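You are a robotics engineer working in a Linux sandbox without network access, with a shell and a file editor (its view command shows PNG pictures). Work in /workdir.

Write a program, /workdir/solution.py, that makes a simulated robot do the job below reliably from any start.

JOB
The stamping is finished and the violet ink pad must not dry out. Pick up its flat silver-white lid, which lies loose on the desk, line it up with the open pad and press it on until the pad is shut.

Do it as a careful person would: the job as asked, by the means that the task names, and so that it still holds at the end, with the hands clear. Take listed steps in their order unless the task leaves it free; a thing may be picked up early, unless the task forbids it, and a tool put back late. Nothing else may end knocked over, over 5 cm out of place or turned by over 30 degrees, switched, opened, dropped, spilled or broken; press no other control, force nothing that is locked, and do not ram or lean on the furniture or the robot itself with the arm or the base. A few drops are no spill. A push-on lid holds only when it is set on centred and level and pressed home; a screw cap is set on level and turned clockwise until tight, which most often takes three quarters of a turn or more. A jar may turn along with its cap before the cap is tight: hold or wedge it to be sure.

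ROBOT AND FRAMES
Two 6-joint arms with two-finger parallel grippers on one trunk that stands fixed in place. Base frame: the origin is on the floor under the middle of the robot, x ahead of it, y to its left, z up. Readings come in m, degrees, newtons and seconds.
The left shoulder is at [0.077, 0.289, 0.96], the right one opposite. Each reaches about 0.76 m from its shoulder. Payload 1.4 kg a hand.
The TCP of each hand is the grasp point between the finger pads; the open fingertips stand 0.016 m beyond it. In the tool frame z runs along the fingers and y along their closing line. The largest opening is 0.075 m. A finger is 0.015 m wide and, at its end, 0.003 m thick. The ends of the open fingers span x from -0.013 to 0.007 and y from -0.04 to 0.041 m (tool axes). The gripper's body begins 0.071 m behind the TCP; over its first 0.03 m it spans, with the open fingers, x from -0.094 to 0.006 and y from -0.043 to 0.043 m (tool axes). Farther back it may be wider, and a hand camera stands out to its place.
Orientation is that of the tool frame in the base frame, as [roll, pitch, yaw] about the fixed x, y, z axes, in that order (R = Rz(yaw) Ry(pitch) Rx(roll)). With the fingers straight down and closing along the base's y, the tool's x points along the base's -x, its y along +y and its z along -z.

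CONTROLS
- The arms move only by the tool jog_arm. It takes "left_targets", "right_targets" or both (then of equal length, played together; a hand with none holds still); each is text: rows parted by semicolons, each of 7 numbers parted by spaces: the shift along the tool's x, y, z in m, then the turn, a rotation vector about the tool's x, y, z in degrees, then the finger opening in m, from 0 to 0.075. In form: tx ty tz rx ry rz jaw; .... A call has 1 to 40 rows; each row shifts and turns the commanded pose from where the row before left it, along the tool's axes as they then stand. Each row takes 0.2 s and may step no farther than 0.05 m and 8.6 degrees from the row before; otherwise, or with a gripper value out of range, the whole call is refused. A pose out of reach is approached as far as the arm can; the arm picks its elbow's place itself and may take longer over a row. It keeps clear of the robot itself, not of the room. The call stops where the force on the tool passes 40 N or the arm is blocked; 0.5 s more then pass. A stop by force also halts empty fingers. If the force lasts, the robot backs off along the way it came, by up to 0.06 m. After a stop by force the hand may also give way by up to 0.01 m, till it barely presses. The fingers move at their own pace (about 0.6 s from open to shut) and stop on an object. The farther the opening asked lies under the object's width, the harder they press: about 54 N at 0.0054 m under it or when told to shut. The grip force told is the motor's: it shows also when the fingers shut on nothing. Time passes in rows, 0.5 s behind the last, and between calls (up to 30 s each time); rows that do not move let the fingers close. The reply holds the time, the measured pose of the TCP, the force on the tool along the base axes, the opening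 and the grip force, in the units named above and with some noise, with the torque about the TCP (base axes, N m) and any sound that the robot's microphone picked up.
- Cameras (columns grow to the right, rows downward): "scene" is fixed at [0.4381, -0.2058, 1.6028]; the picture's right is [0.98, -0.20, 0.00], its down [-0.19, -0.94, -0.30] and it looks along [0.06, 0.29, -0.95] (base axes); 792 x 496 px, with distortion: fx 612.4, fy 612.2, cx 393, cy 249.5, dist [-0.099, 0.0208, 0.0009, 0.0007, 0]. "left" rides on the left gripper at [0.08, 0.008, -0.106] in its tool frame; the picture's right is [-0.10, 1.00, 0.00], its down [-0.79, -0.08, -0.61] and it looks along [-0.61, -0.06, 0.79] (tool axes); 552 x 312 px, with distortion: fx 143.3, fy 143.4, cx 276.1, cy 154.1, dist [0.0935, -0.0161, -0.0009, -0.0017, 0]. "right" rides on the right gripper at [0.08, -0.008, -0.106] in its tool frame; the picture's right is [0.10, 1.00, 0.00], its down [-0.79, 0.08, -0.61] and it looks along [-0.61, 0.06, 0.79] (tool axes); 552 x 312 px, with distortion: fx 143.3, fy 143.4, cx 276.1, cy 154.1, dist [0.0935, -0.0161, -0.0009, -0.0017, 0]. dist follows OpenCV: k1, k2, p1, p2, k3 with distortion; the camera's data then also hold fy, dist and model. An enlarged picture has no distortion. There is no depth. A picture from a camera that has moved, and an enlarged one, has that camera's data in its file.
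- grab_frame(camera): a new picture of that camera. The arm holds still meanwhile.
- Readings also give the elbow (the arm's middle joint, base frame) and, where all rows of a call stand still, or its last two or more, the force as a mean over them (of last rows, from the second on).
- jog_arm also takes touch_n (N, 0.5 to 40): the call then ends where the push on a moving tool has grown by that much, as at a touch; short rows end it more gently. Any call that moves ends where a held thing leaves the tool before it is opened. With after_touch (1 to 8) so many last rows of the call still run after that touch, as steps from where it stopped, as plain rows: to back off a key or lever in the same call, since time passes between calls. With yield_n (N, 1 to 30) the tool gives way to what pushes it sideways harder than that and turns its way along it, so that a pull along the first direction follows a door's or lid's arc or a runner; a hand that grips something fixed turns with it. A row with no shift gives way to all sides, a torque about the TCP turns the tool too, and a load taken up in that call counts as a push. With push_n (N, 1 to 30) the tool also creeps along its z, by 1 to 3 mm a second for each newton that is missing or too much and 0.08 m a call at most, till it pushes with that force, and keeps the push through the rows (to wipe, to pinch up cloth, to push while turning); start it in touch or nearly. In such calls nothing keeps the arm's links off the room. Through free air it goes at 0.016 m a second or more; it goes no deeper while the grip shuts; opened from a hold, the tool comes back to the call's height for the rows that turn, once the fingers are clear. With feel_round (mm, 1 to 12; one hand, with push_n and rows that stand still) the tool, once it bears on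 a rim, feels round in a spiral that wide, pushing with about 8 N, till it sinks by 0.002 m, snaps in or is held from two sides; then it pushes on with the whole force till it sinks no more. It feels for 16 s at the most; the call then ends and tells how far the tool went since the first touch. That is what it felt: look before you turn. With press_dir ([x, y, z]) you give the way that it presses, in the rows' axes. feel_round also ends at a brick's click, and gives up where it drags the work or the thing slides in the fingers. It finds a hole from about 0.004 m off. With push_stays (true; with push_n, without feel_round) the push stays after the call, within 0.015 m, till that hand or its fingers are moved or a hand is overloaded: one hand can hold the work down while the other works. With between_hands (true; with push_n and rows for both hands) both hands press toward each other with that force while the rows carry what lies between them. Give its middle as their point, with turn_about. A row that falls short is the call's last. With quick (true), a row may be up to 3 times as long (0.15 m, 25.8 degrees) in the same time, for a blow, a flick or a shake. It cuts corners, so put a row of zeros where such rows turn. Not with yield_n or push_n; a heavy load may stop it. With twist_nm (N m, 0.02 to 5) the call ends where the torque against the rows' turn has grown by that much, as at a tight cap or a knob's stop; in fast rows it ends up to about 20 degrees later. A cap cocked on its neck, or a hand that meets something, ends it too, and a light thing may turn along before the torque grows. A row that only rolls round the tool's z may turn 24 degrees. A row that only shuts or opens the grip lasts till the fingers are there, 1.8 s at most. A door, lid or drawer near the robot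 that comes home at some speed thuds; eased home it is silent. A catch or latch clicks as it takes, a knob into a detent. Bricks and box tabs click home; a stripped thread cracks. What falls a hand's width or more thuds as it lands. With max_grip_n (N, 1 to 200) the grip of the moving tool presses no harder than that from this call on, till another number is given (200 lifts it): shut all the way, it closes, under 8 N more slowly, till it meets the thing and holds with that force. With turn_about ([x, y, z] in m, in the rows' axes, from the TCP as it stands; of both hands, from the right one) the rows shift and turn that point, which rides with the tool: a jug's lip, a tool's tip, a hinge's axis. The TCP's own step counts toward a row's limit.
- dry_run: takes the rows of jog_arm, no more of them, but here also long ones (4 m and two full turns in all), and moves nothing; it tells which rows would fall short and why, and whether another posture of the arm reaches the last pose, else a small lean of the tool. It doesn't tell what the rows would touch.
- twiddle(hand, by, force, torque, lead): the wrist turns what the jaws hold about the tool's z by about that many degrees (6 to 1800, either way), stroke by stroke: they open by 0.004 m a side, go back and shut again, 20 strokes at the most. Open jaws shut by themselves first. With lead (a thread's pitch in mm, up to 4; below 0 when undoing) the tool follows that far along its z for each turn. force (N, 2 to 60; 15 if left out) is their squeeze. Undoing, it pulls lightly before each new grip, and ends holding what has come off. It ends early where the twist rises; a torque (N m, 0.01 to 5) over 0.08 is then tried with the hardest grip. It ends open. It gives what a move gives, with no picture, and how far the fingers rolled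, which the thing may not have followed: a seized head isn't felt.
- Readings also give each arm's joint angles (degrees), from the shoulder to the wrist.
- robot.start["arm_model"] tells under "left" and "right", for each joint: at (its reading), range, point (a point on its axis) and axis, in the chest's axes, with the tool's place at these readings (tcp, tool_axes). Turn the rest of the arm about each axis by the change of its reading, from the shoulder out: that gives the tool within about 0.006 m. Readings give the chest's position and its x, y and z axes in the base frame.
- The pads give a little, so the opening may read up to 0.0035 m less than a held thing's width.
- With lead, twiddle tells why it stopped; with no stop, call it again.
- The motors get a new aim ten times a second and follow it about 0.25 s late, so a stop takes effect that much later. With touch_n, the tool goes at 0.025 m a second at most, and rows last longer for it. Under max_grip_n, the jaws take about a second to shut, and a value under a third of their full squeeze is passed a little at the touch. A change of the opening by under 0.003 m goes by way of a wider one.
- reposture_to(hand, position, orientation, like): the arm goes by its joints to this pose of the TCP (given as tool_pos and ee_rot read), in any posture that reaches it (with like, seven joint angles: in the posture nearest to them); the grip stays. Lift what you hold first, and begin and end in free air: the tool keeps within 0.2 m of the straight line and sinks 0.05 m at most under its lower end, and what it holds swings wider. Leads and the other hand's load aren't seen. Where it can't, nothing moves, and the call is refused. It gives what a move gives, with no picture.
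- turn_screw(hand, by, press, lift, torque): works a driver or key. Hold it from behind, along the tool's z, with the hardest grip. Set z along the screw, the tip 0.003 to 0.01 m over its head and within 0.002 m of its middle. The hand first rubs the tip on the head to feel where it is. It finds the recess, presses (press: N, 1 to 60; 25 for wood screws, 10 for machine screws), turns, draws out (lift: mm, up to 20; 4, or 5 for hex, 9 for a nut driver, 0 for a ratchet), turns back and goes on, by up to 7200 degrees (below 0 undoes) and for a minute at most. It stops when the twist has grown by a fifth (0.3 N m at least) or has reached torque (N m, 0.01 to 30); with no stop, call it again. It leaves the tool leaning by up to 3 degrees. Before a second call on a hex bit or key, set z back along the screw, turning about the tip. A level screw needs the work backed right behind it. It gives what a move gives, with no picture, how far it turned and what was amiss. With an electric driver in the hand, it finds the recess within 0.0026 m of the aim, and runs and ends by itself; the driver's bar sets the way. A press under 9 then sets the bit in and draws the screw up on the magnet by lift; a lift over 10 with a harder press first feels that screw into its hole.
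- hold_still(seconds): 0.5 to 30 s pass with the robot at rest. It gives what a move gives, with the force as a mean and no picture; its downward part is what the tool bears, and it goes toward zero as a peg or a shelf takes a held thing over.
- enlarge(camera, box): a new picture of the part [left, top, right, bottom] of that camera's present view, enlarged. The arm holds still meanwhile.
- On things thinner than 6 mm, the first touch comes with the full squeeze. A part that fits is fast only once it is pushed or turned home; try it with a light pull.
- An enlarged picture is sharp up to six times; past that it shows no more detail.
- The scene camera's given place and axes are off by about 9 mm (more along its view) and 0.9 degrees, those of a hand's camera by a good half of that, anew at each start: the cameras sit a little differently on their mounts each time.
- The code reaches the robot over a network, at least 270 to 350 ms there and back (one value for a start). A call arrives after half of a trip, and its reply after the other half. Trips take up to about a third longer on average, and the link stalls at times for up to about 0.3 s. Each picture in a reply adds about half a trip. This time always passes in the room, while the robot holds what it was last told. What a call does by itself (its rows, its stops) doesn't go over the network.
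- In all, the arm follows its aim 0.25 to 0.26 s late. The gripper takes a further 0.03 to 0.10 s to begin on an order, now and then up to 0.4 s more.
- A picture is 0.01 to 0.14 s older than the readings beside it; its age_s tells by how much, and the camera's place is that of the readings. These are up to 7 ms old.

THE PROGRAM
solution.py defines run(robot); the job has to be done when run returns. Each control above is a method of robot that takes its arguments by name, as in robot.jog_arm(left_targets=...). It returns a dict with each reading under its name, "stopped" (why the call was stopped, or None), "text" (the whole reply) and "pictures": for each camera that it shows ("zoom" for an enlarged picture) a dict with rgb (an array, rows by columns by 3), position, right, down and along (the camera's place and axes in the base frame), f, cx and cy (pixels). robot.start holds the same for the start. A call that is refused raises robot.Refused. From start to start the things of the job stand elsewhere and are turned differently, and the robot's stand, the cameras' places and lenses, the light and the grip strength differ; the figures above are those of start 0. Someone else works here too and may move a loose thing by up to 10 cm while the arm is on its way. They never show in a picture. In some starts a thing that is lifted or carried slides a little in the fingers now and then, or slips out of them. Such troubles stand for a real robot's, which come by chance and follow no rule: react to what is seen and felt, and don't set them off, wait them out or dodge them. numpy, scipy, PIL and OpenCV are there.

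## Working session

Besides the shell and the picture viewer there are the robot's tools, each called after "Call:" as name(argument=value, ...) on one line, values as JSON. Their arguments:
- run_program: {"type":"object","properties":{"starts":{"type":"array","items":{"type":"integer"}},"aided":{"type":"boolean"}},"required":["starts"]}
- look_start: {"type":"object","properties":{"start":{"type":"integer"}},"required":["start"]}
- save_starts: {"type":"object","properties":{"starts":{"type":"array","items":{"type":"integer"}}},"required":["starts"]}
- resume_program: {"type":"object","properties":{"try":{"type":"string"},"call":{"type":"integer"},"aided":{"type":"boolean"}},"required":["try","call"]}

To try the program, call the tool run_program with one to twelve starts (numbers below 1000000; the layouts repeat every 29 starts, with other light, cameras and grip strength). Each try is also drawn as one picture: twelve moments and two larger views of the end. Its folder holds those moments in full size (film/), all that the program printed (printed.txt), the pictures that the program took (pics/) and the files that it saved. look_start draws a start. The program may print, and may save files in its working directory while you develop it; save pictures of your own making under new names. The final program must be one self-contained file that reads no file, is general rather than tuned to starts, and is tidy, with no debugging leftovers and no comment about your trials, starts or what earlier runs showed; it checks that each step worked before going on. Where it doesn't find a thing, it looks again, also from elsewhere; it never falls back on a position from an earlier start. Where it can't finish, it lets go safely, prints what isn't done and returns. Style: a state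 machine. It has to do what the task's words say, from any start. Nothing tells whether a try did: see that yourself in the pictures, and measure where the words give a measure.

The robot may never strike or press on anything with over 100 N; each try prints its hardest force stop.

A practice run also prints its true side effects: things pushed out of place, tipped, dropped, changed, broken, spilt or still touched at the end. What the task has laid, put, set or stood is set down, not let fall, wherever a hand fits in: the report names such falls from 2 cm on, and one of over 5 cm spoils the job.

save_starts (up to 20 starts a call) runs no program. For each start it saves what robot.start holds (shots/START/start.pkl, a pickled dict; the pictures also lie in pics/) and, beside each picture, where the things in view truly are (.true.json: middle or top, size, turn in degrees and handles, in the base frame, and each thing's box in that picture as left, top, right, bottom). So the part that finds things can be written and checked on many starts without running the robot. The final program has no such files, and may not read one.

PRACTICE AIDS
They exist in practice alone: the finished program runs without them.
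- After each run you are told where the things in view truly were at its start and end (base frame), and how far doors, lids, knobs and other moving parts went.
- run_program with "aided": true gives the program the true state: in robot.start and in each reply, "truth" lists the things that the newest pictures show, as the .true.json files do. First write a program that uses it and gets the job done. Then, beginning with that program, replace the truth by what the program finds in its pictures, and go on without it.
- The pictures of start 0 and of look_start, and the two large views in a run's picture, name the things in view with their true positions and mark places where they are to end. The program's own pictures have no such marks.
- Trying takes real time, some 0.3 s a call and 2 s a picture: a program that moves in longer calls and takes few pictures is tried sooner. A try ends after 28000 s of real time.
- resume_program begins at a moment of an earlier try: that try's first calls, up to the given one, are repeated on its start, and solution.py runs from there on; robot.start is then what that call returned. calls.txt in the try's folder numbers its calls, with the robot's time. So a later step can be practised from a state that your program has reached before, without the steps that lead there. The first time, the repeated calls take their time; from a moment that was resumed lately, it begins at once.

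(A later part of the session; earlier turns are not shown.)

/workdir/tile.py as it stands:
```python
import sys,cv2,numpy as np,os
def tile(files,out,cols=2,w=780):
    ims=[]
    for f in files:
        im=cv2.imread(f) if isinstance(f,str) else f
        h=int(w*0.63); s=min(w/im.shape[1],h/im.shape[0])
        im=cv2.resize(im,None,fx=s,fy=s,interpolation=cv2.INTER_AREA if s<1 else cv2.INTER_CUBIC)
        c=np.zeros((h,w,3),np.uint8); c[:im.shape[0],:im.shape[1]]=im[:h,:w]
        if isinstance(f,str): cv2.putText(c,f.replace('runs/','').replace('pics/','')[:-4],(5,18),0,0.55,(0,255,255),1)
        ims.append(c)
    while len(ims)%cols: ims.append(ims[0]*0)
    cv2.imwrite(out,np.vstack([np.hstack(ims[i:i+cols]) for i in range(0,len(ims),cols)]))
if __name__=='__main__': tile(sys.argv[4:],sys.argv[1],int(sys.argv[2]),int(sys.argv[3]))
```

```bash
cd /workdir && ls runs | tail -8; cut -c1-260 runs/015_start39/log.txt | head -80
```

```text
012_start39
012_start8
013_start39
014_start39
015_start13
015_start22
015_start39
015_start8
SURVEY t=0
   1 lid [482.8 66.7 766.0 -0.1 -0.2 -0.4] s0.88 n266  vio(535 -32 766 y5 t0) lid(480 80 766 y0 t0)
   2 pad [537.4 -48.1 767.3 0.2 -1.8 5.2] s0.71 n298  vio(535 -32 766 y5 t0) lid(480 80 766 y0 t0)
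PLAN t=5
   PLAN right tilt 30 along -5 head 5
APPROACH t=15
   3 fingers [476.0 58.8 849.6 179.5 29.5 179.5] s0.92 n128  vio(535 -32 766 y5 t0) lid(480 80 766 y0 t0)
   4 lid [480.1 83.3 761.2 -0.4 -0.1 0.5] s0.86 n242 tip [-1.9 -17.7 69.1 29.3] vio(535 -32 766 y5 t0) lid(480 80 766 y0 t0)
GRASP t=16
   5 lid [481.0 82.3 761.3 0.4 -0.0 0.8] s0.86 n242 tip [-5.4 2.8 62.6 30.6] vio(535 -32 766 y5 t0) lid(480 80 766 y0 t0)
   6 lid [481.2 82.6 760.7 0.5 0.3 0.8] s0.81 n242 tip [-5.9 -0.3 32.7 30.5] vio(535 -32 766 y5 t0) lid(480 80 766 y0 t0)
   7 lid [480.7 82.9 760.7 0.6 0.1 0.9] s0.81 n242 tip [-3.7 0.5 11.1 30.3] vio(535 -32 766 y5 t0) lid(480 80 766 y0 t0)
   8 lid [480.6 82.8 760.7 0.5 0.1 0.9] s0.81 n242 tip [-4.3 0.8 8.3 30.0] vio(535 -32 766 y5 t0) lid(480 80 766 y0 t0)
   9 lid [480.5 83.1 761.1 0.5 0.1 0.9] s0.80 n242 tip [-4.3 0.4 7.7 30.0] vio(535 -32 766 y5 t0) lid(480 80 766 y0 t0)
   10 lid [479.9 82.2 761.3 0.4 0.3 1.0] s0.80 n216 tip [-4.5 -0.1 2.6 29.8] 
   11 lid [474.2 76.4 776.8 -1.1 1.8 0.9] s0.81 n216 tip [-4.3 -0.1 2.4 29.9] 
CARRY t=42
   12 lid [530.3 9.2 784.4 -0.7 0.8 5.2] s0.80 n216 tip [-4.3 -0.1 2.4 29.9] 
   13 pad [535.1 -30.4 762.3 -0.3 0.2 5.7] s0.86 n109 WALL [-1.0 40.2 22.7 -0.4 0.6 -0.5] F[7.5 7.6 -0.4] vio(535 -32 766 y5 t0) lid(529 7 790 y4 t2)
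ALIGN t=45
   14 lid [520.4 -4.4 782.2 -0.8 -0.1 5.8] s0.83 n216 tip [-4.4 -0.1 2.5 29.9] 
   14 pad [534.5 -30.5 761.6 0.0 0.1 5.9] s0.82 n93 WALL [-11.4 27.6 20.4 -0.8 -0.2 -0.1] F[-5.7 -3.2 0.2] vio(535 -32 766 y5 t0) lid(519 -6 789 y5 t1)
   15 lid [525.8 -33.1 774.2 -0.2 -0.6 6.0] s0.80 n216 tip [-4.3 -0.2 2.4 30.0] 
   15 pad [534.5 -30.5 761.6 0.0 0.1 5.9] s0.00 n1 WALL [-9.0 -1.7 12.0 -0.2 -0.8 0.0] F[-6.2 -3.6 0.3] vio(535 -32 766 y5 t0) lid(524 -35 781 y5 t1)
   16 lid [528.0 -31.4 777.1 0.3 -0.7 5.9] s0.81 n215 tip [-4.3 -0.2 2.4 30.0] 
   16 pad [534.3 -30.6 761.5 -0.0 0.1 6.0] s0.89 n26 WALL [-6.4 -0.1 14.9 0.3 -0.8 -0.1] F[-5.1 -2.3 0.9] vio(535 -32 766 y5 t0) lid(526 -33 784 y5 t0)
SEAT t=60
   17 lid [536.3 -30.0 766.4 0.4 -1.1 5.8] s0.79 n217 tip [-4.3 -0.2 2.4 30.0] 
   18 lid [538.9 -28.9 766.0 0.5 -0.6 6.2] s0.80 n217 tip [-4.3 -0.2 2.4 30.0] 
TRIAL hover [-6.4 -0.1 14.9 0.3 -0.8 -0.1] true[-9.1 2.1 18.0] | [-1.1 1.4 7.0 1.0] est[2.3 0.3 5.5 -1.2] F2 pad1 | [0.0 2.3 7.0 0.0] est[4.9 1.3 4.6 -0.7] F2 pad2
   19 lid [533.7 -33.4 773.6 -0.5 1.5 6.1] s0.78 n217 tip [-4.3 -0.2 2.4 30.0] 
CARRY t=70
   20 lid [528.1 28.7 797.6 0.5 -0.0 6.3] s0.81 n216 tip [-4.2 -0.1 2.4 30.0] 
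   21 pad [537.3 -29.8 759.9 0.1 -1.0 6.6] s0.82 n137 WALL [-1.7 59.5 38.4 0.4 1.0 -0.3] F[-8.0 -6.0 -0.8] vio(535 -31 766 y5 t0) lid(528 25 803 y5 t0)
ALIGN t=72
   22 lid [527.7 -0.8 787.4 -0.0 -2.5 6.4] s0.87 n214 tip [-4.6 -0.0 2.6 29.9] 
   22 pad [537.6 -31.0 760.3 0.5 -0.9 6.3] s0.77 n124 WALL [-6.1 31.3 25.7 -0.5 -1.6 0.1] F[-5.3 -4.0 0.2] vio(535 -31 766 y5 t0) lid(526 -3 794 y5 t2)
   23 lid [529.1 -33.0 774.5 0.6 -1.4 6.4] s0.81 n216 tip [-4.3 -0.1 2.4 30.1] 
   23 pad [537.1 -31.2 760.0 0.5 -1.0 6.4] s0.96 n25 WALL [-7.9 -0.8 14.3 0.2 -0.4 0.0] F[-4.2 -2.9 1.0] vio(535 -31 766 y5 t0) lid(527 -35 781 y5 t1)
   24 lid [531.1 -33.3 775.1 0.4 -1.8 6.5] s0.80 n216 tip [-4.3 -0.1 2.4 30.1] 
   24 pad [537.2 -31.1 760.1 0.4 -0.9 6.4] s0.97 n27 WALL [-6.0 -1.5 14.4 -0.1 -0.9 0.1] F[-7.3 -4.1 1.0] vio(535 -31 766 y5 t0) lid(529 -35 782 y6 t2)
   25 lid [530.4 -31.7 774.9 0.5 -2.0 6.6] s0.81 n216 tip [-4.2 -0.1 2.4 30.1] 
   25 pad [537.1 -30.9 760.1 0.4 -1.0 6.4] s0.97 n26 WALL [-6.4 -0.0 14.1 0.1 -1.0 0.2] F[-5.7 -3.5 0.3] vio(535 -31 766 y5 t0) lid(528 -34 782 y6 t2)
SEAT t=91
   26 lid [540.1 -28.3 767.5 0.7 -2.6 6.7] s0.78 n217 tip [-4.2 -0.2 2.4 30.1] 
   27 lid [545.4 -26.5 767.0 0.8 -2.5 6.5] s0.79 n216 tip [-4.5 -0.1 2.6 30.0] 
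TRIAL hover [-6.4 -0.0 14.1 0.1 -1.0 0.2] true[-7.2 -0.1 16.0] | [-1.1 1.4 8.0 2.0] est[3.4 2.2 7.9 -1.6] F3 pad4 | [-0.1 1.3 8.0 2.0] est[8.6 3.8 7.6 -1.4] F2 pad9
   28 lid [538.0 -31.9 772.9 -0.0 -0.0 6.5] s0.79 n217 tip [-4.3 -0.2 2.4 30.1] 
CARRY t=100
   29 lid [530.5 28.1 795.7 0.7 -1.0 6.6] s0.81 n217 tip [-4.3 -0.1 2.4 30.1] 
   30 pad [539.7 -25.6 761.5 -0.1 -0.1 6.3] s0.85 n131 WALL [-3.1 54.0 33.6 0.8 -0.9 0.4] F[-8.7 -7.8 -0.8] vio(540 -28 766 y6 t0) lid(531 24 801 y6 t1)
ALIGN t=103
   31 lid [530.4 3.7 788.1 -0.0 -1.3 6.3] s0.86 n214 tip [-4.5 -0.0 2.5 30.1] 
   31 pad [540.0 -27.6 761.9 0.1 -0.2 6.3] s0.80 n126 WALL [-6.0 32.2 25.3 -0.1 -1.1 0.0] F[-6.1 -4.5 0.4] vio(540 -28 766 y6 t0) lid(528 2 794 y5 t1)
   32 lid [532.1 -28.0 776.5 -0.0 -1.3 6.0] s0.82 n216 tip [-4.3 -0.1 2.4 30.2] 
   32 pad [539.2 -27.7 761.6 0.1 -0.3 6.3] s0.91 n25 WALL [-7.0 0.8 14.1 -0.1 -1.1 -0.3] F[-5.1 -2.6 0.5] vio(540 -28 766 y6 t0) lid(530 -30 783 y5 t1)
SEAT t=113
   33 lid [541.8 -26.5 766.5 0.1 -1.6 6.1] s0.79 n217 tip [-4.3 -0.1 2.4 30.2] 
   34 lid [545.6 -25.3 766.3 0.6 -1.0 6.4] s0.79 n217 tip [-4.2 -0.2 2.4 30.2] 
TRIAL hover [-7.0 0.8 14.1 -0.1 -1.1 -0.3] true[-10.2 1.4 17.0] | [0.0 2.3 7.0 1.0] est[2.8 0.8 5.4 -1.3] F2 pad0 | [0.0 2.3 7.0 1.0] est[6.9 1.7 5.3 -0.7] F2 pad4
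   35 lid [540.5 -29.5 773.4 -0.3 1.1 6.4] s0.79 n217 tip [-4.2 -0.2 2.4 30.3] 
CARRY t=122
   36 lid [533.1 30.6 795.8 0.4 -0.4 6.5] s0.82 n216 tip [-4.3 -0.2 2.4 30.2] 
   37 pad [544.6 -24.7 760.6 0.2 -0.6 6.6] s0.83 n130 WALL [-4.7 56.4 35.2 0.2 0.2 -0.1] F[-11.0 -9.2 0.1] vio(544 -27 766 y5 t0) lid(533 27 802 y5 t0)
ALIGN t=125
   38 lid [534.3 4.2 788.1 0.1 -1.9 6.5] s0.86 n214 tip [-4.4 -0.1 2.5 30.2] 
   38 pad [545.4 -26.7 760.9 0.4 -0.6 6.5] s0.82 n125 WALL [-7.3 32.1 26.0 -0.3 -1.3 -0.0] F[-5.6 -4.7 1.5] vio(544 -27 766 y5 t0) lid(532 3 794 y6 t2)
   39 lid [539.7 -28.8 775.6 0.2 -1.7 6.2] s0.81 n215 tip [-4.2 0.1 2.4 30.3] 
   39 pad [544.9 -27.0 760.7 0.4 -0.6 6.6] s0.91 n27 WALL [-5.2 -0.7 14.1 -0.2 -1.1 -0.4] F[-0.4 0.0 0.0] vio(544 -27 766 y5 t0) lid(538 -30 782 y6 t1)
   40 lid [538.5 -27.8 776.6 0.4 -1.4 6.8] s0.82 n215 tip [-4.3 0.2 2.4 30.2] 
   40 pad [544.7 -26.9 760.6 0.3 -0.7 6.6] s0.94 n26 WALL [-6.1 -0.2 15.6 0.1 -0.7 0.2] F[-4.5 -2.1 1.0] vio(544 -27 766 y5 t0) lid(536 -29 783 y6 t1)
SEAT t=139
   41 lid [548.3 -25.0 765.2 0.8 -2.1 6.8] s0.78 n216 tip [-4.4 0.2 2.5 30.2] 
   42 lid [551.7 -23.1 765.5 1.3 -1.8 7.2] s0.78 n217 tip [-4.3 -0.2 2.4 30.2] 
TRIAL hover [-6.1 -0.2 15.6 0.1 -0.7 0.2] true[-8.1 1.0 17.0] | [-0.3 -0.7 6.0 2.0] est[4.0 1.5 5.2 -1.4] F3 pad4 | [0.7 -0.8 6.0 2.0] est[7.8 2.8 5.2 -1.2] F2 pad7
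   43 lid [545.3 -28.2 771.4 -0.1 0.5 6.8] s0.73 n217 tip [-4.3 0.2 2.5 30.3] 
CARRY t=149
   44 lid [537.2 31.6 794.5 1.2 -0.8 7.3] s0.81 n217 tip [-4.2 -0.1 2.4 30.3] 
   45 pad [545.4 -25.4 760.2 0.5 -1.1 7.6] s0.82 n134 WALL [0.0 58.1 34.1 0.7 0.3 -0.4] F[-3.9 -4.1 -0.6] vio(543 -27 766 y6 t0) lid(537 28 800 y6 t1)
ALIGN t=152
```

```bash
cd /workdir && cut -c1-200 runs/015_start22/log.txt | head -24; echo; cut -c1-200 runs/015_start8/log.txt | head -60
```

```text
SURVEY t=0
   1 lid [593.2 66.3 751.2 -0.4 -0.3 0.2] s0.86 n242  vio(572 -29 766 y190 t0)
   2 pad [586.1 -41.0 750.7 0.3 2.0 -169.5] s0.73 n298  vio(572 -29 766 y190 t0)
PLAN t=4
   PLAN left tilt 42 along -30 head 11
APPROACH t=13
   3 fingers [558.7 65.5 862.8 -179.8 42.3 179.7] s0.86 n128  vio(572 -29 766 y190 t0) lid(580 80 766 y0 t0)
   4 lid [563.0 63.2 758.1 -1.3 1.1 89.8] s0.32 n218 tip [0.1 4.0 81.4 41.0] vio(572 -29 766 y190 t0) lid(580 80 766 y0 t0)
   5 lid [579.5 110.7 758.7 5.5 1.0 3.1] s0.47 n242 tip [-18.3 -37.3 84.4 43.3] vio(572 -29 766 y190 t0) lid(580 80 766 y0 t0)
   6 lid [654.5 123.7 760.9 1.8 6.5 9.5] s0.10 n243 tip [-106.2 -41.4 68.3 48.9] vio(572 -29 766 y190 t0) lid(580 80 766 y0 t0)
RECOVER t=15
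SURVEY t=21
   7 lid [593.1 66.4 751.4 -0.2 -0.2 0.2] s0.86 n242 tip [-398.0 195.8 232.7 0.2] vio(572 -29 766 y190 t0)
   8 pad [586.1 -41.0 750.9 0.3 2.0 -169.5] s0.73 n298  vio(572 -29 766 y190 t0)
PLAN t=27
   PLAN left tilt 42 along -30 head 11
APPROACH t=36
   9 fingers [560.2 65.3 855.9 -179.6 42.4 -179.9] s0.86 n128  vio(572 -29 766 y190 t0) lid(580 80 766 y0 t0)
   10 lid [557.8 62.4 760.8 -3.5 0.1 -88.1] s0.35 n216 tip [-2.7 3.3 78.8 45.9] vio(572 -29 766 y190 t0) lid(580 80 766 y0 t0)
   11 lid [580.7 103.3 757.4 -6.6 -0.9 -175.6] s0.44 n242 tip [-19.1 -27.2 85.2 43.4] vio(572 -29 766 y190 t0) lid(580 80 766 y0 t0)
   12 lid [654.3 123.3 760.8 -2.9 -7.0 -170.3] s0.12 n242 tip [-105.9 -38.9 67.9 49.8] vio(572 -29 766 y190 t0) lid(580 80 766 y0 t0)
RECOVER t=37
SURVEY t=44
   13 lid [593.1 66.4 751.4 -0.3 -0.2 0.2] s0.85 n242 tip [-397.5 192.5 231.7 0.2] vio(572 -29 766 y190 t0)

SURVEY t=0
   1 lid [471.4 85.5 758.3 0.2 -0.3 0.1] s0.88 n241  vio(413 -49 766 y150 t0) lid(480 80 766 y0 t0)
   2 pad [403.1 -43.1 761.9 0.1 0.9 150.1] s0.66 n293  vio(413 -49 766 y150 t0) lid(480 80 766 y0 t0)
PLAN t=5
   PLAN left tilt 30 along -5 head -30
APPROACH t=14
   3 fingers [474.5 82.5 851.1 -179.3 30.3 -179.6] s0.95 n128  vio(413 -49 766 y150 t0) lid(480 80 766 y0 t0)
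   4 lid [480.7 74.6 762.0 -0.3 -0.8 -1.8] s0.85 n242 tip [-14.0 8.7 77.0 29.5] vio(413 -49 766 y150 t0) lid(480 80 766 y0 t0)
GRASP t=15
   5 lid [482.0 76.1 760.9 -0.6 -0.4 -1.9] s0.83 n242 tip [-4.7 -4.1 64.6 31.1] vio(413 -49 766 y150 t0) lid(480 80 766 y0 t0)
   6 lid [481.3 76.2 761.4 -0.5 -0.5 -1.8] s0.80 n242 tip [-4.9 -0.8 34.0 30.2] vio(413 -49 766 y150 t0) lid(480 80 766 y0 t0)
   7 lid [480.3 75.7 761.6 -0.6 -0.8 -2.0] s0.75 n242 tip [-4.3 -0.4 9.5 29.9] vio(413 -49 766 y150 t0) lid(480 80 766 y0 t0)
   8 lid [480.5 75.7 761.8 -0.6 -0.8 -2.1] s0.74 n242 tip [-6.1 -0.2 7.2 29.8] vio(413 -49 766 y150 t0) lid(480 80 766 y0 t0)
   9 lid [480.7 75.4 761.8 -0.3 -0.8 -1.7] s0.81 n216 tip [-5.7 -0.0 6.5 29.9] 
   10 lid [475.2 78.8 781.7 0.4 0.5 -1.7] s0.83 n217 tip [-5.7 -0.0 6.6 29.9] 
CARRY t=37
   11 lid [430.2 12.9 788.0 0.1 0.7 -29.5] s0.85 n217 tip [-5.8 0.0 6.6 29.9] 
   12 pad [411.9 -63.1 757.0 3.1 6.3 153.1] s0.51 n150 WALL [-14.2 76.0 42.7 3.1 7.0 -2.4] F[0.9 0.4 -1.0] vio(413 -49 766 y150 t0) lid(431 20 791 y-27 t2)
   13 pad [373.3 -11.4 768.1 -0.8 -0.5 88.4] s0.20 n159 WALL [-0.7 14.5 19.9 -1.3 0.7 62.1] F[0.9 0.4 -1.0] vio(413 -49 766 y150 t0) lid(431 20 791 y-27 t2)
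   14 pad [425.7 -53.2 764.5 -0.1 2.5 -175.6] s0.11 n127 WALL [18.6 92.1 25.2 -0.6 3.0 -33.9] F[0.9 0.4 -1.0] vio(413 -49 766 y150 t0) lid(431 20 791 y-27 t2)
PUT_BACK t=40
SURVEY t=54
   15 lid [463.5 91.9 758.4 0.1 -0.3 1.2] s0.87 n241 tip [-266.1 177.4 224.6 -0.2] vio(413 -49 766 y150 t0) lid(472 86 766 y1 t0)
   16 pad [402.7 -42.8 763.0 -0.1 0.8 150.2] s0.67 n293  vio(413 -49 766 y150 t0) lid(472 86 766 y1 t0)
PLAN t=60
   PLAN left tilt 30 along -5 head -30
APPROACH t=68
   17 fingers [459.9 90.2 855.6 -179.2 30.4 -178.6] s0.94 n128  vio(413 -49 766 y150 t0) lid(472 86 766 y1 t0)
   18 lid [473.3 81.5 761.5 -0.3 -0.9 -0.6] s0.84 n242 tip [-10.3 8.0 76.9 29.5] vio(413 -49 766 y150 t0) lid(472 86 766 y1 t0)
GRASP t=70
   19 lid [474.3 82.5 760.8 -0.6 -0.5 -0.6] s0.83 n242 tip [-5.6 -1.1 59.0 30.6] vio(413 -49 766 y150 t0) lid(472 86 766 y1 t0)
   20 lid [473.5 82.4 761.2 -0.5 -0.7 -0.6] s0.80 n242 tip [-5.2 -0.2 31.2 29.9] vio(413 -49 766 y150 t0) lid(472 86 766 y1 t0)
   21 lid [472.8 82.3 761.5 -0.5 -0.8 -0.7] s0.74 n238 tip [-3.1 1.1 6.5 30.0] vio(413 -49 766 y150 t0) lid(472 86 766 y1 t0)
   22 lid [473.1 83.2 761.8 -0.2 -0.8 -0.6] s0.80 n216 tip [-3.4 0.0 5.8 29.9] 
   23 lid [465.8 87.0 784.0 0.6 0.7 -0.7] s0.83 n216 tip [-3.5 -0.0 5.8 29.8] 
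CARRY t=89
   24 lid [429.9 14.6 787.5 0.2 0.9 -29.4] s0.85 n216 tip [-3.5 0.0 5.8 29.8] 
   25 pad [403.6 -44.1 769.3 -0.5 2.0 149.0] s0.57 n118 WALL [-7.0 62.6 20.4 -0.2 2.9 1.6] F[2.0 -1.9 -2.2] vio(413 -49 766 y150 t0) lid(431 22 791 y-27 t2)
ALIGN t=92
   26 lid [405.9 -11.9 791.0 0.4 -2.2 -30.9] s0.85 n215 tip [-3.5 0.0 5.8 29.7] 
   26 pad [403.8 -44.5 769.5 -0.4 2.0 149.0] s0.64 n93 WALL [-14.2 29.1 21.7 -0.0 -0.2 0.1] F[-3.5 2.8 0.9] vio(413 -49 766 y150 t0) lid(406 -6 794 y-29 t1)
   27 lid [394.8 -39.5 783.9 0.6 -2.9 -30.8] s0.78 n215 tip [-3.5 0.0 5.7 29.7] 
   27 pad [403.6 -44.2 769.4 -0.4 2.0 149.0] s0.16 n25 WALL [-9.4 -0.5 14.2 0.2 -0.8 0.2] F[-3.8 3.5 0.9] vio(413 -49 766 y150 t0) lid(395 -33 786 y-29 t2)
   UPSET the pad is not where it was
RECOVER t=102
PUT_BACK t=105
SURVEY t=115
   28 lid [462.9 90.6 758.5 0.1 -0.3 0.9] s0.87 n241 tip [-270.6 173.0 219.6 -0.2] vio(413 -49 766 y150 t0) lid(472 85 766 y1 t0)
   29 pad [402.9 -43.0 762.3 0.1 0.9 150.1] s0.65 n293  vio(413 -49 766 y150 t0) lid(472 85 766 y1 t0)
PLAN t=121
   PLAN left tilt 30 along -5 head -30
APPROACH t=129
   30 fingers [456.1 89.1 856.1 -179.4 30.1 -179.1] s0.94 n128  vio(413 -49 766 y150 t0) lid(472 85 766 y1 t0)
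   31 lid [472.1 79.0 761.9 -0.3 -0.9 -0.9] s0.83 n242 tip [-13.2 9.4 77.0 29.2] vio(413 -49 766 y150 t0) lid(472 85 766 y1 t0)
GRASP t=131
   32 lid [473.6 80.9 761.0 -0.6 -0.6 -0.9] s0.83 n242 tip [-2.9 -4.4 63.1 31.1] vio(413 -49 766 y150 t0) lid(472 85 766 y1 t0)
   33 lid [472.9 81.2 761.3 -0.5 -0.6 -0.9] s0.80 n242 tip [-3.5 -2.4 33.0 30.2] vio(413 -49 766 y150 t0) lid(472 85 766 y1 t0)
   34 lid [472.2 81.3 761.9 -0.3 -0.8 -0.6] s0.75 n242 tip [-2.7 -1.8 7.1 29.9] vio(413 -49 766 y150 t0) lid(472 85 766 y1 t0)
   35 lid [472.5 80.1 761.9 -0.3 -0.9 -0.6] s0.80 n215 tip [-3.3 -0.1 5.9 29.9] 
   36 lid [465.7 86.3 783.2 0.7 0.8 -0.5] s0.83 n216 tip [-3.5 -0.0 6.0 29.9] 
```

```bash
cd /workdir && python3 tile.py mine/a1.png 3 620 runs/015_start8/d012.jpg runs/015_start8/d025.jpg runs/015_start8/d026.jpg runs/015_start8/d027.jpg runs/015_start22/d004.jpg runs/015_start22/d005.jpg; ls runs/015_start22/pics | head -12
```

```text
000_left.json
000_left.png
000_right.json
000_right.png
000_scene.json
000_scene.png
003_scene.json
003_scene.png
004_zoom.json
004_zoom.png
005_scene.json
005_scene.png
```

View /workdir/mine/a1.png

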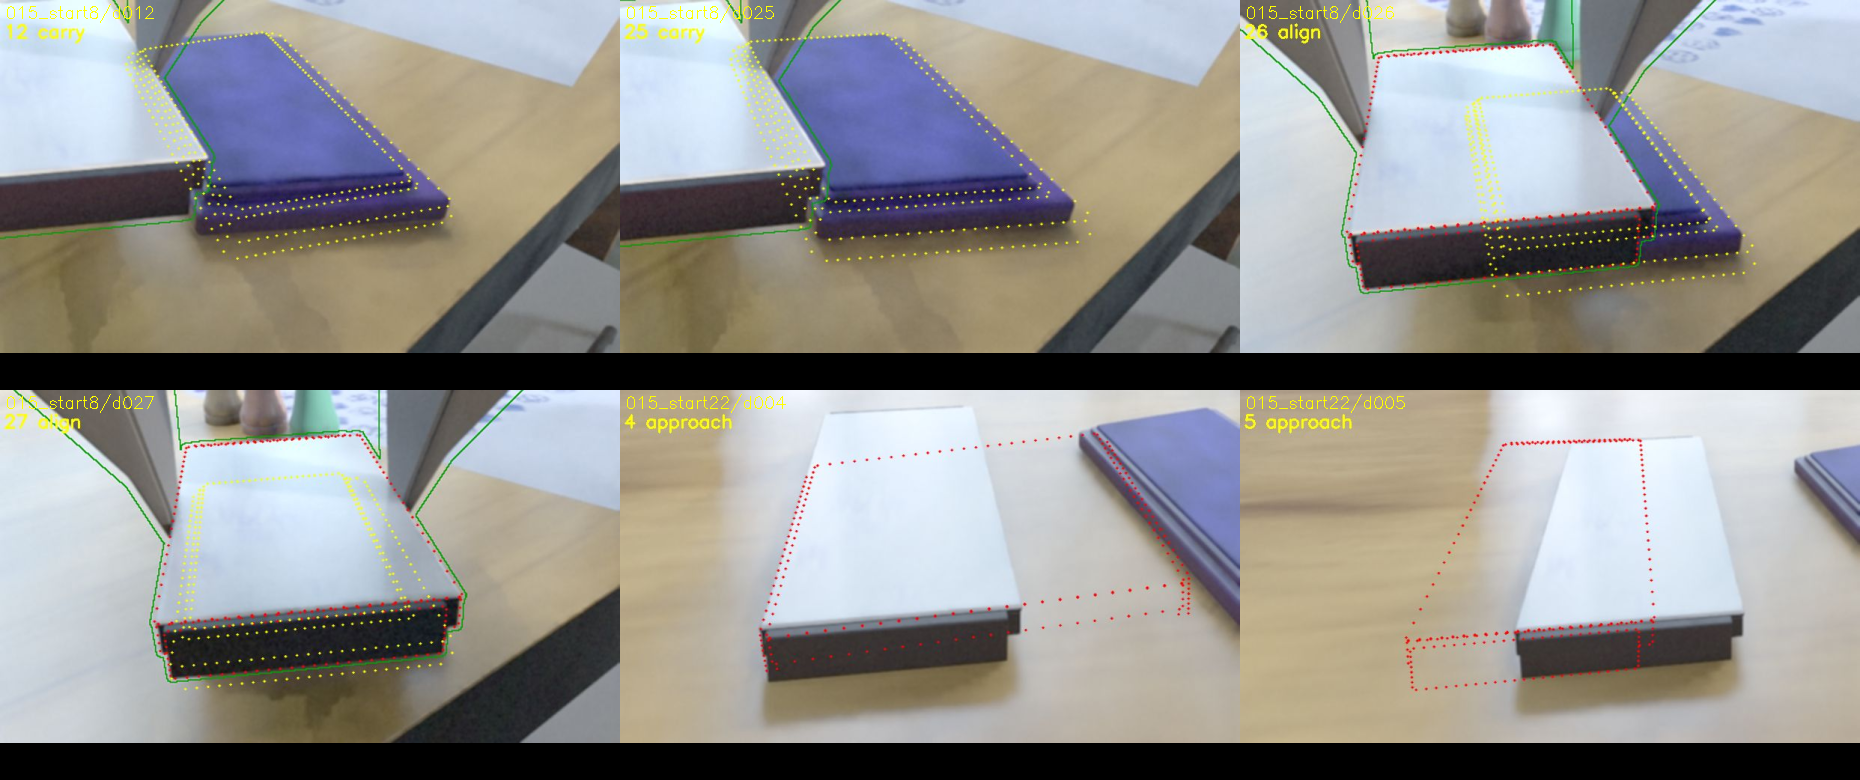

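```bash
cd /workdir && grep -h "TRIAL\|HEARD" runs/015_start39/log.txt | cut -c1-220; echo; grep -h "TRIAL\|HEARD" runs/015_start13/log.txt | cut -c1-220; grep -B1 -A12 "^SEAT" runs/015_start39/log.txt | sed -n '85,125p' | cut -c1-200
```

```text
TRIAL hover [-6.4 -0.1 14.9 0.3 -0.8 -0.1] true[-9.1 2.1 18.0] | [-1.1 1.4 7.0 1.0] est[2.3 0.3 5.5 -1.2] F2 pad1 | [0.0 2.3 7.0 0.0] est[4.9 1.3 4.6 -0.7] F2 pad2
TRIAL hover [-6.4 -0.0 14.1 0.1 -1.0 0.2] true[-7.2 -0.1 16.0] | [-1.1 1.4 8.0 2.0] est[3.4 2.2 7.9 -1.6] F3 pad4 | [-0.1 1.3 8.0 2.0] est[8.6 3.8 7.6 -1.4] F2 pad9
TRIAL hover [-7.0 0.8 14.1 -0.1 -1.1 -0.3] true[-10.2 1.4 17.0] | [0.0 2.3 7.0 1.0] est[2.8 0.8 5.4 -1.3] F2 pad0 | [0.0 2.3 7.0 1.0] est[6.9 1.7 5.3 -0.7] F2 pad4
TRIAL hover [-6.1 -0.2 15.6 0.1 -0.7 0.2] true[-8.1 1.0 17.0] | [-0.3 -0.7 6.0 2.0] est[4.0 1.5 5.2 -1.4] F3 pad4 | [0.7 -0.8 6.0 2.0] est[7.8 2.8 5.2 -1.2] F2 pad7
TRIAL hover [-5.0 0.3 14.7 -0.0 -0.7 -0.0] true[-6.2 0.9 17.0] | [-0.4 -0.7 7.0 2.0] est[3.3 1.6 5.9 -1.3] F2 pad4 | [0.7 0.2 7.0 2.0] est[6.7 2.7 6.1 -0.7] F3 pad7
TRIAL hover [-5.6 0.2 14.7 -0.1 -1.1 -0.2] true[-6.2 1.0 16.0] | [-0.2 0.3 7.0 2.0] est[4.1 1.1 6.3 -1.7] F2 pad4 | [-0.4 -0.7 7.0 2.0] est[8.0 2.0 6.2 -1.2] F2 pad9
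TRIAL hover [-4.8 -0.2 14.9 -0.1 -0.9 -0.1] true[-5.3 -0.1 17.0] | [0.6 -0.8 6.0 2.0] est[4.3 1.2 5.6 -1.4] F2 pad4 | [0.6 -0.8 6.0 2.0] est[8.4 2.7 5.2 -1.1] F2 pad9
TRIAL hover [-6.7 0.0 14.6 -0.0 -0.7 0.1] true[-7.3 0.3 16.0] | [-0.3 0.3 7.0 2.0] est[5.0 1.9 6.4 -1.5] F2 pad5 | [0.7 0.2 7.0 2.0] est[9.4 2.4 6.6 -1.1] F1 pad9
TRIAL hover [-5.7 0.3 14.7 0.1 -1.1 -0.1] true[-6.2 1.2 16.0] | [-0.5 -0.7 7.0 2.0] est[4.5 1.2 6.4 -1.6] F2 pad5 | [0.7 0.2 7.0 2.0] est[9.3 2.3 5.8 -1.4] F2 pad9
TRIAL hover [-5.1 0.3 13.7 0.3 -0.8 -0.1] true[-6.2 1.2 16.0] | [-2.1 1.6 8.0 2.0] est[3.9 2.9 7.1 -1.5] F2 pad6 | [-1.4 0.5 8.0 2.0] est[8.4 3.6 6.8 -1.0] F2 pad10
TRIAL hover [-6.5 -0.5 14.2 -0.0 -0.9 0.1] true[-9.6 -0.1 17.0] | [0.6 0.2 7.0 1.0] est[4.2 0.9 5.3 -1.5] F1 pad1 | [-0.3 0.3 7.0 1.0] est[6.6 1.9 5.0 -1.3] F3 pad5
TRIAL hover [-6.4 0.2 14.1 0.1 -1.0 0.1] true[-10.0 3.1 18.0] | [-2.0 2.6 7.0 1.0] est[3.5 1.0 4.5 -1.6] F4 pad1 | [-1.0 2.5 7.0 1.0] est[8.7 3.0 4.3 -1.1] F1 pad6

TRIAL hover [-6.9 -0.8 14.9 0.0 -1.0 0.1] true[-2.2 1.7 12.0] | [1.5 5.1 11.0 4.0] est[3.8 6.3 12.8 -1.5] F5 pad8 | [1.5 5.1 11.0 4.0] est[9.4 7.7 12.4 -1.4] F4 pad14
TRIAL hover [-6.8 -0.3 15.0 -0.1 -1.1 0.2] true[-7.6 -0.3 16.0] | [0.6 0.1 6.0 1.0] est[2.7 2.5 4.9 -1.4] F1 pad4 | [-0.3 0.3 5.0 1.0] est[6.4 4.1 4.1 -0.8] F2 pad8
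TRIAL hover [-5.7 -0.6 14.8 -0.0 -1.1 -0.1] true[-6.4 0.4 16.0] | [-0.2 1.3 7.0 1.0] est[1.3 2.0 6.2 -1.3] F3 pad1 | [-0.4 0.3 7.0 1.0] est[5.0 3.0 5.6 -1.0] F2 pad6
TRIAL hover [-4.9 -0.6 15.3 -0.1 -1.4 -0.1] true[-5.7 -0.7 17.0] | [0.6 0.2 5.0 2.0] est[0.8 1.3 4.3 -1.5] F2 pad1 | [0.6 0.2 5.0 1.0] est[3.5 2.4 3.7 -0.9] F2 pad4
   62 lid [554.8 -21.2 765.8 0.6 -2.2 8.5] s0.78 n217 tip [-4.2 -0.2 2.4 30.4] 
   63 lid [558.7 -19.5 765.4 1.2 -1.9 8.8] s0.78 n216 tip [-4.1 -0.1 2.4 30.4] 
TRIAL hover [-4.8 -0.2 14.9 -0.1 -0.9 -0.1] true[-5.3 -0.1 17.0] | [0.6 -0.8 6.0 2.0] est[4.3 1.2 5.6 -1.4] F2 pad4 | [0.6 -0.8 6.0 2.0] est[8.4 2.7 5.2 -1.1] F2 pad9
   64 lid [553.9 -20.8 781.6 1.1 -0.6 8.8] s0.79 n216 tip [-4.2 -0.1 2.4 30.4] 
CARRY t=221
   65 lid [542.5 36.5 796.4 1.0 -1.0 8.9] s0.81 n217 tip [-4.2 -0.1 2.4 30.4] 
   66 pad [553.0 -20.2 760.2 0.4 -0.9 8.9] s0.82 n136 WALL [-1.1 57.9 35.7 0.6 -0.1 -0.0] F[-2.3 -2.5 -0.1] vio(551 -22 766 y8 t0) lid(542 33 802 y8 t1)
ALIGN t=223
   67 lid [542.4 8.2 787.2 0.5 -2.2 8.8] s0.86 n213 tip [-4.3 -0.1 2.5 30.4] 
   67 pad [553.5 -21.7 760.4 0.5 -0.9 8.8] s0.78 n125 WALL [-5.9 31.6 25.5 -0.0 -1.3 -0.0] F[-6.0 -4.8 0.0] vio(551 -22 766 y8 t0) lid(540 6 793 y8 t2)
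   68 lid [546.0 -23.0 775.3 0.5 -1.7 9.0] s0.81 n215 tip [-4.1 -0.2 2.4 30.5] 
   68 pad [552.9 -21.9 760.2 0.5 -1.0 8.9] s0.98 n26 WALL [-6.7 0.0 14.6 -0.0 -0.7 0.1] F[-5.9 -3.5 1.1] vio(551 -22 766 y8 t0) lid(544 -25 782 y8 t1)
SEAT t=233
   69 lid [557.3 -19.8 766.3 0.7 -2.4 9.0] s0.79 n216 tip [-4.1 -0.1 2.4 30.5] 
   70 lid [561.7 -18.4 766.4 1.0 -2.1 9.3] s0.79 n216 tip [-4.1 -0.1 2.4 30.5] 
TRIAL hover [-6.7 0.0 14.6 -0.0 -0.7 0.1] true[-7.3 0.3 16.0] | [-0.3 0.3 7.0 2.0] est[5.0 1.9 6.4 -1.5] F2 pad5 | [0.7 0.2 7.0 2.0] est[9.4 2.4 6.6 -1.1] F1 pad9
   71 lid [557.9 -20.8 783.4 0.3 -1.0 9.2] s0.81 n216 tip [-4.2 -0.1 2.4 30.5] 
CARRY t=248
   72 lid [542.9 35.5 794.9 0.7 -1.1 9.2] s0.82 n217 tip [-4.2 -0.1 2.4 30.4] 
   73 pad [559.9 -16.7 761.0 0.2 -0.6 9.3] s0.85 n125 WALL [-8.0 54.6 33.4 0.5 -0.5 -0.1] F[-4.1 -4.7 0.0] vio(558 -19 766 y8 t0) lid(543 32 800 y8 t1)
ALIGN t=251
   74 lid [549.5 11.9 788.4 0.5 -2.0 9.5] s0.86 n213 tip [-4.2 -0.1 2.4 30.4] 
   74 pad [560.1 -18.6 760.7 0.5 -0.7 9.4] s0.82 n128 WALL [-5.1 32.0 26.3 -0.0 -1.3 0.1] F[-4.6 -2.3 2.5] vio(558 -19 766 y8 t0) lid(548 10 795 y9 t2)
   75 lid [554.0 -19.8 776.1 0.6 -1.8 9.4] s0.81 n215 tip [-4.1 -0.1 2.4 30.5] 
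   75 pad [559.8 -18.9 760.6 0.5 -0.8 9.5] s0.96 n26 WALL [-5.7 0.3 14.7 0.1 -1.1 -0.1] F[-6.8 -3.5 0.5] vio(558 -19 766 y8 t0) lid(552 -21 782 y8 t1)
SEAT t=261
   76 lid [564.4 -17.1 766.1 0.8 -2.6 9.5] s0.79 n217 tip [-4.5 -0.1 2.7 30.3] 
   77 lid [568.3 -15.3 766.2 1.1 -2.1 9.8] s0.80 n217 tip [-4.2 -0.1 2.5 30.5] 
TRIAL hover [-5.7 0.3 14.7 0.1 -1.1 -0.1] true[-6.2 1.2 16.0] | [-0.5 -0.7 7.0 2.0] est[4.5 1.2 6.4 -1.6] F2 pad5 | [0.7 0.2 7.0 2.0] est[9.3 2.3 5.8 -1.4] F2 pad9
   78 lid [563.2 -17.0 782.3 0.9 -0.5 9.8] s0.80 n217 tip [-4.2 -0.1 2.4 30.5] 
CARRY t=275
   79 lid [549.3 40.3 794.3 0.9 -1.0 9.8] s0.80 n217 tip [-4.1 -0.1 2.4 30.5] 
   80 pad [565.2 -15.4 760.1 0.7 -1.2 10.0] s0.83 n131 WALL [-5.2 58.1 33.8 0.2 0.2 -0.2] F[-3.4 -2.4 -0.8] vio(562 -17 766 y8 t0) lid(549 37 800 y9 t1)
ALIGN t=278
   81 lid [553.1 11.6 787.7 0.6 -2.4 10.1] s0.86 n213 tip [-4.3 -0.1 2.5 30.5] 
   81 pad [563.9 -16.4 761.2 0.7 -1.0 9.8] s0.77 n124 WALL [-5.4 29.5 25.0 -0.1 -1.4 0.3] F[-6.3 -3.9 0.4] vio(562 -17 766 y8 t0) lid(551 10 794 y9 t2)
   82 lid [558.1 -17.5 775.3 1.0 -1.8 9.8] s0.81 n215 tip [-4.2 -0.1 2.5 30.5] 
   82 pad [563.5 -16.6 761.1 0.7 -1.0 9.9] s0.95 n26 WALL [-5.1 0.3 13.7 0.3 -0.8 -0.1] F[-4.5 -2.3 0.1] vio(562 -17 766 y8 t0) lid(556 -19 782 y9 t2)
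SEAT t=288
   83 lid [566.8 -13.3 768.0 1.1 -2.5 9.8] s0.79 n217 tip [-4.2 -0.1 2.4 30.6] 
   84 lid [571.2 -11.9 767.4 1.0 -2.2 10.2] s0.80 n217 tip [-4.3 -0.1 2.6 30.4] 
```

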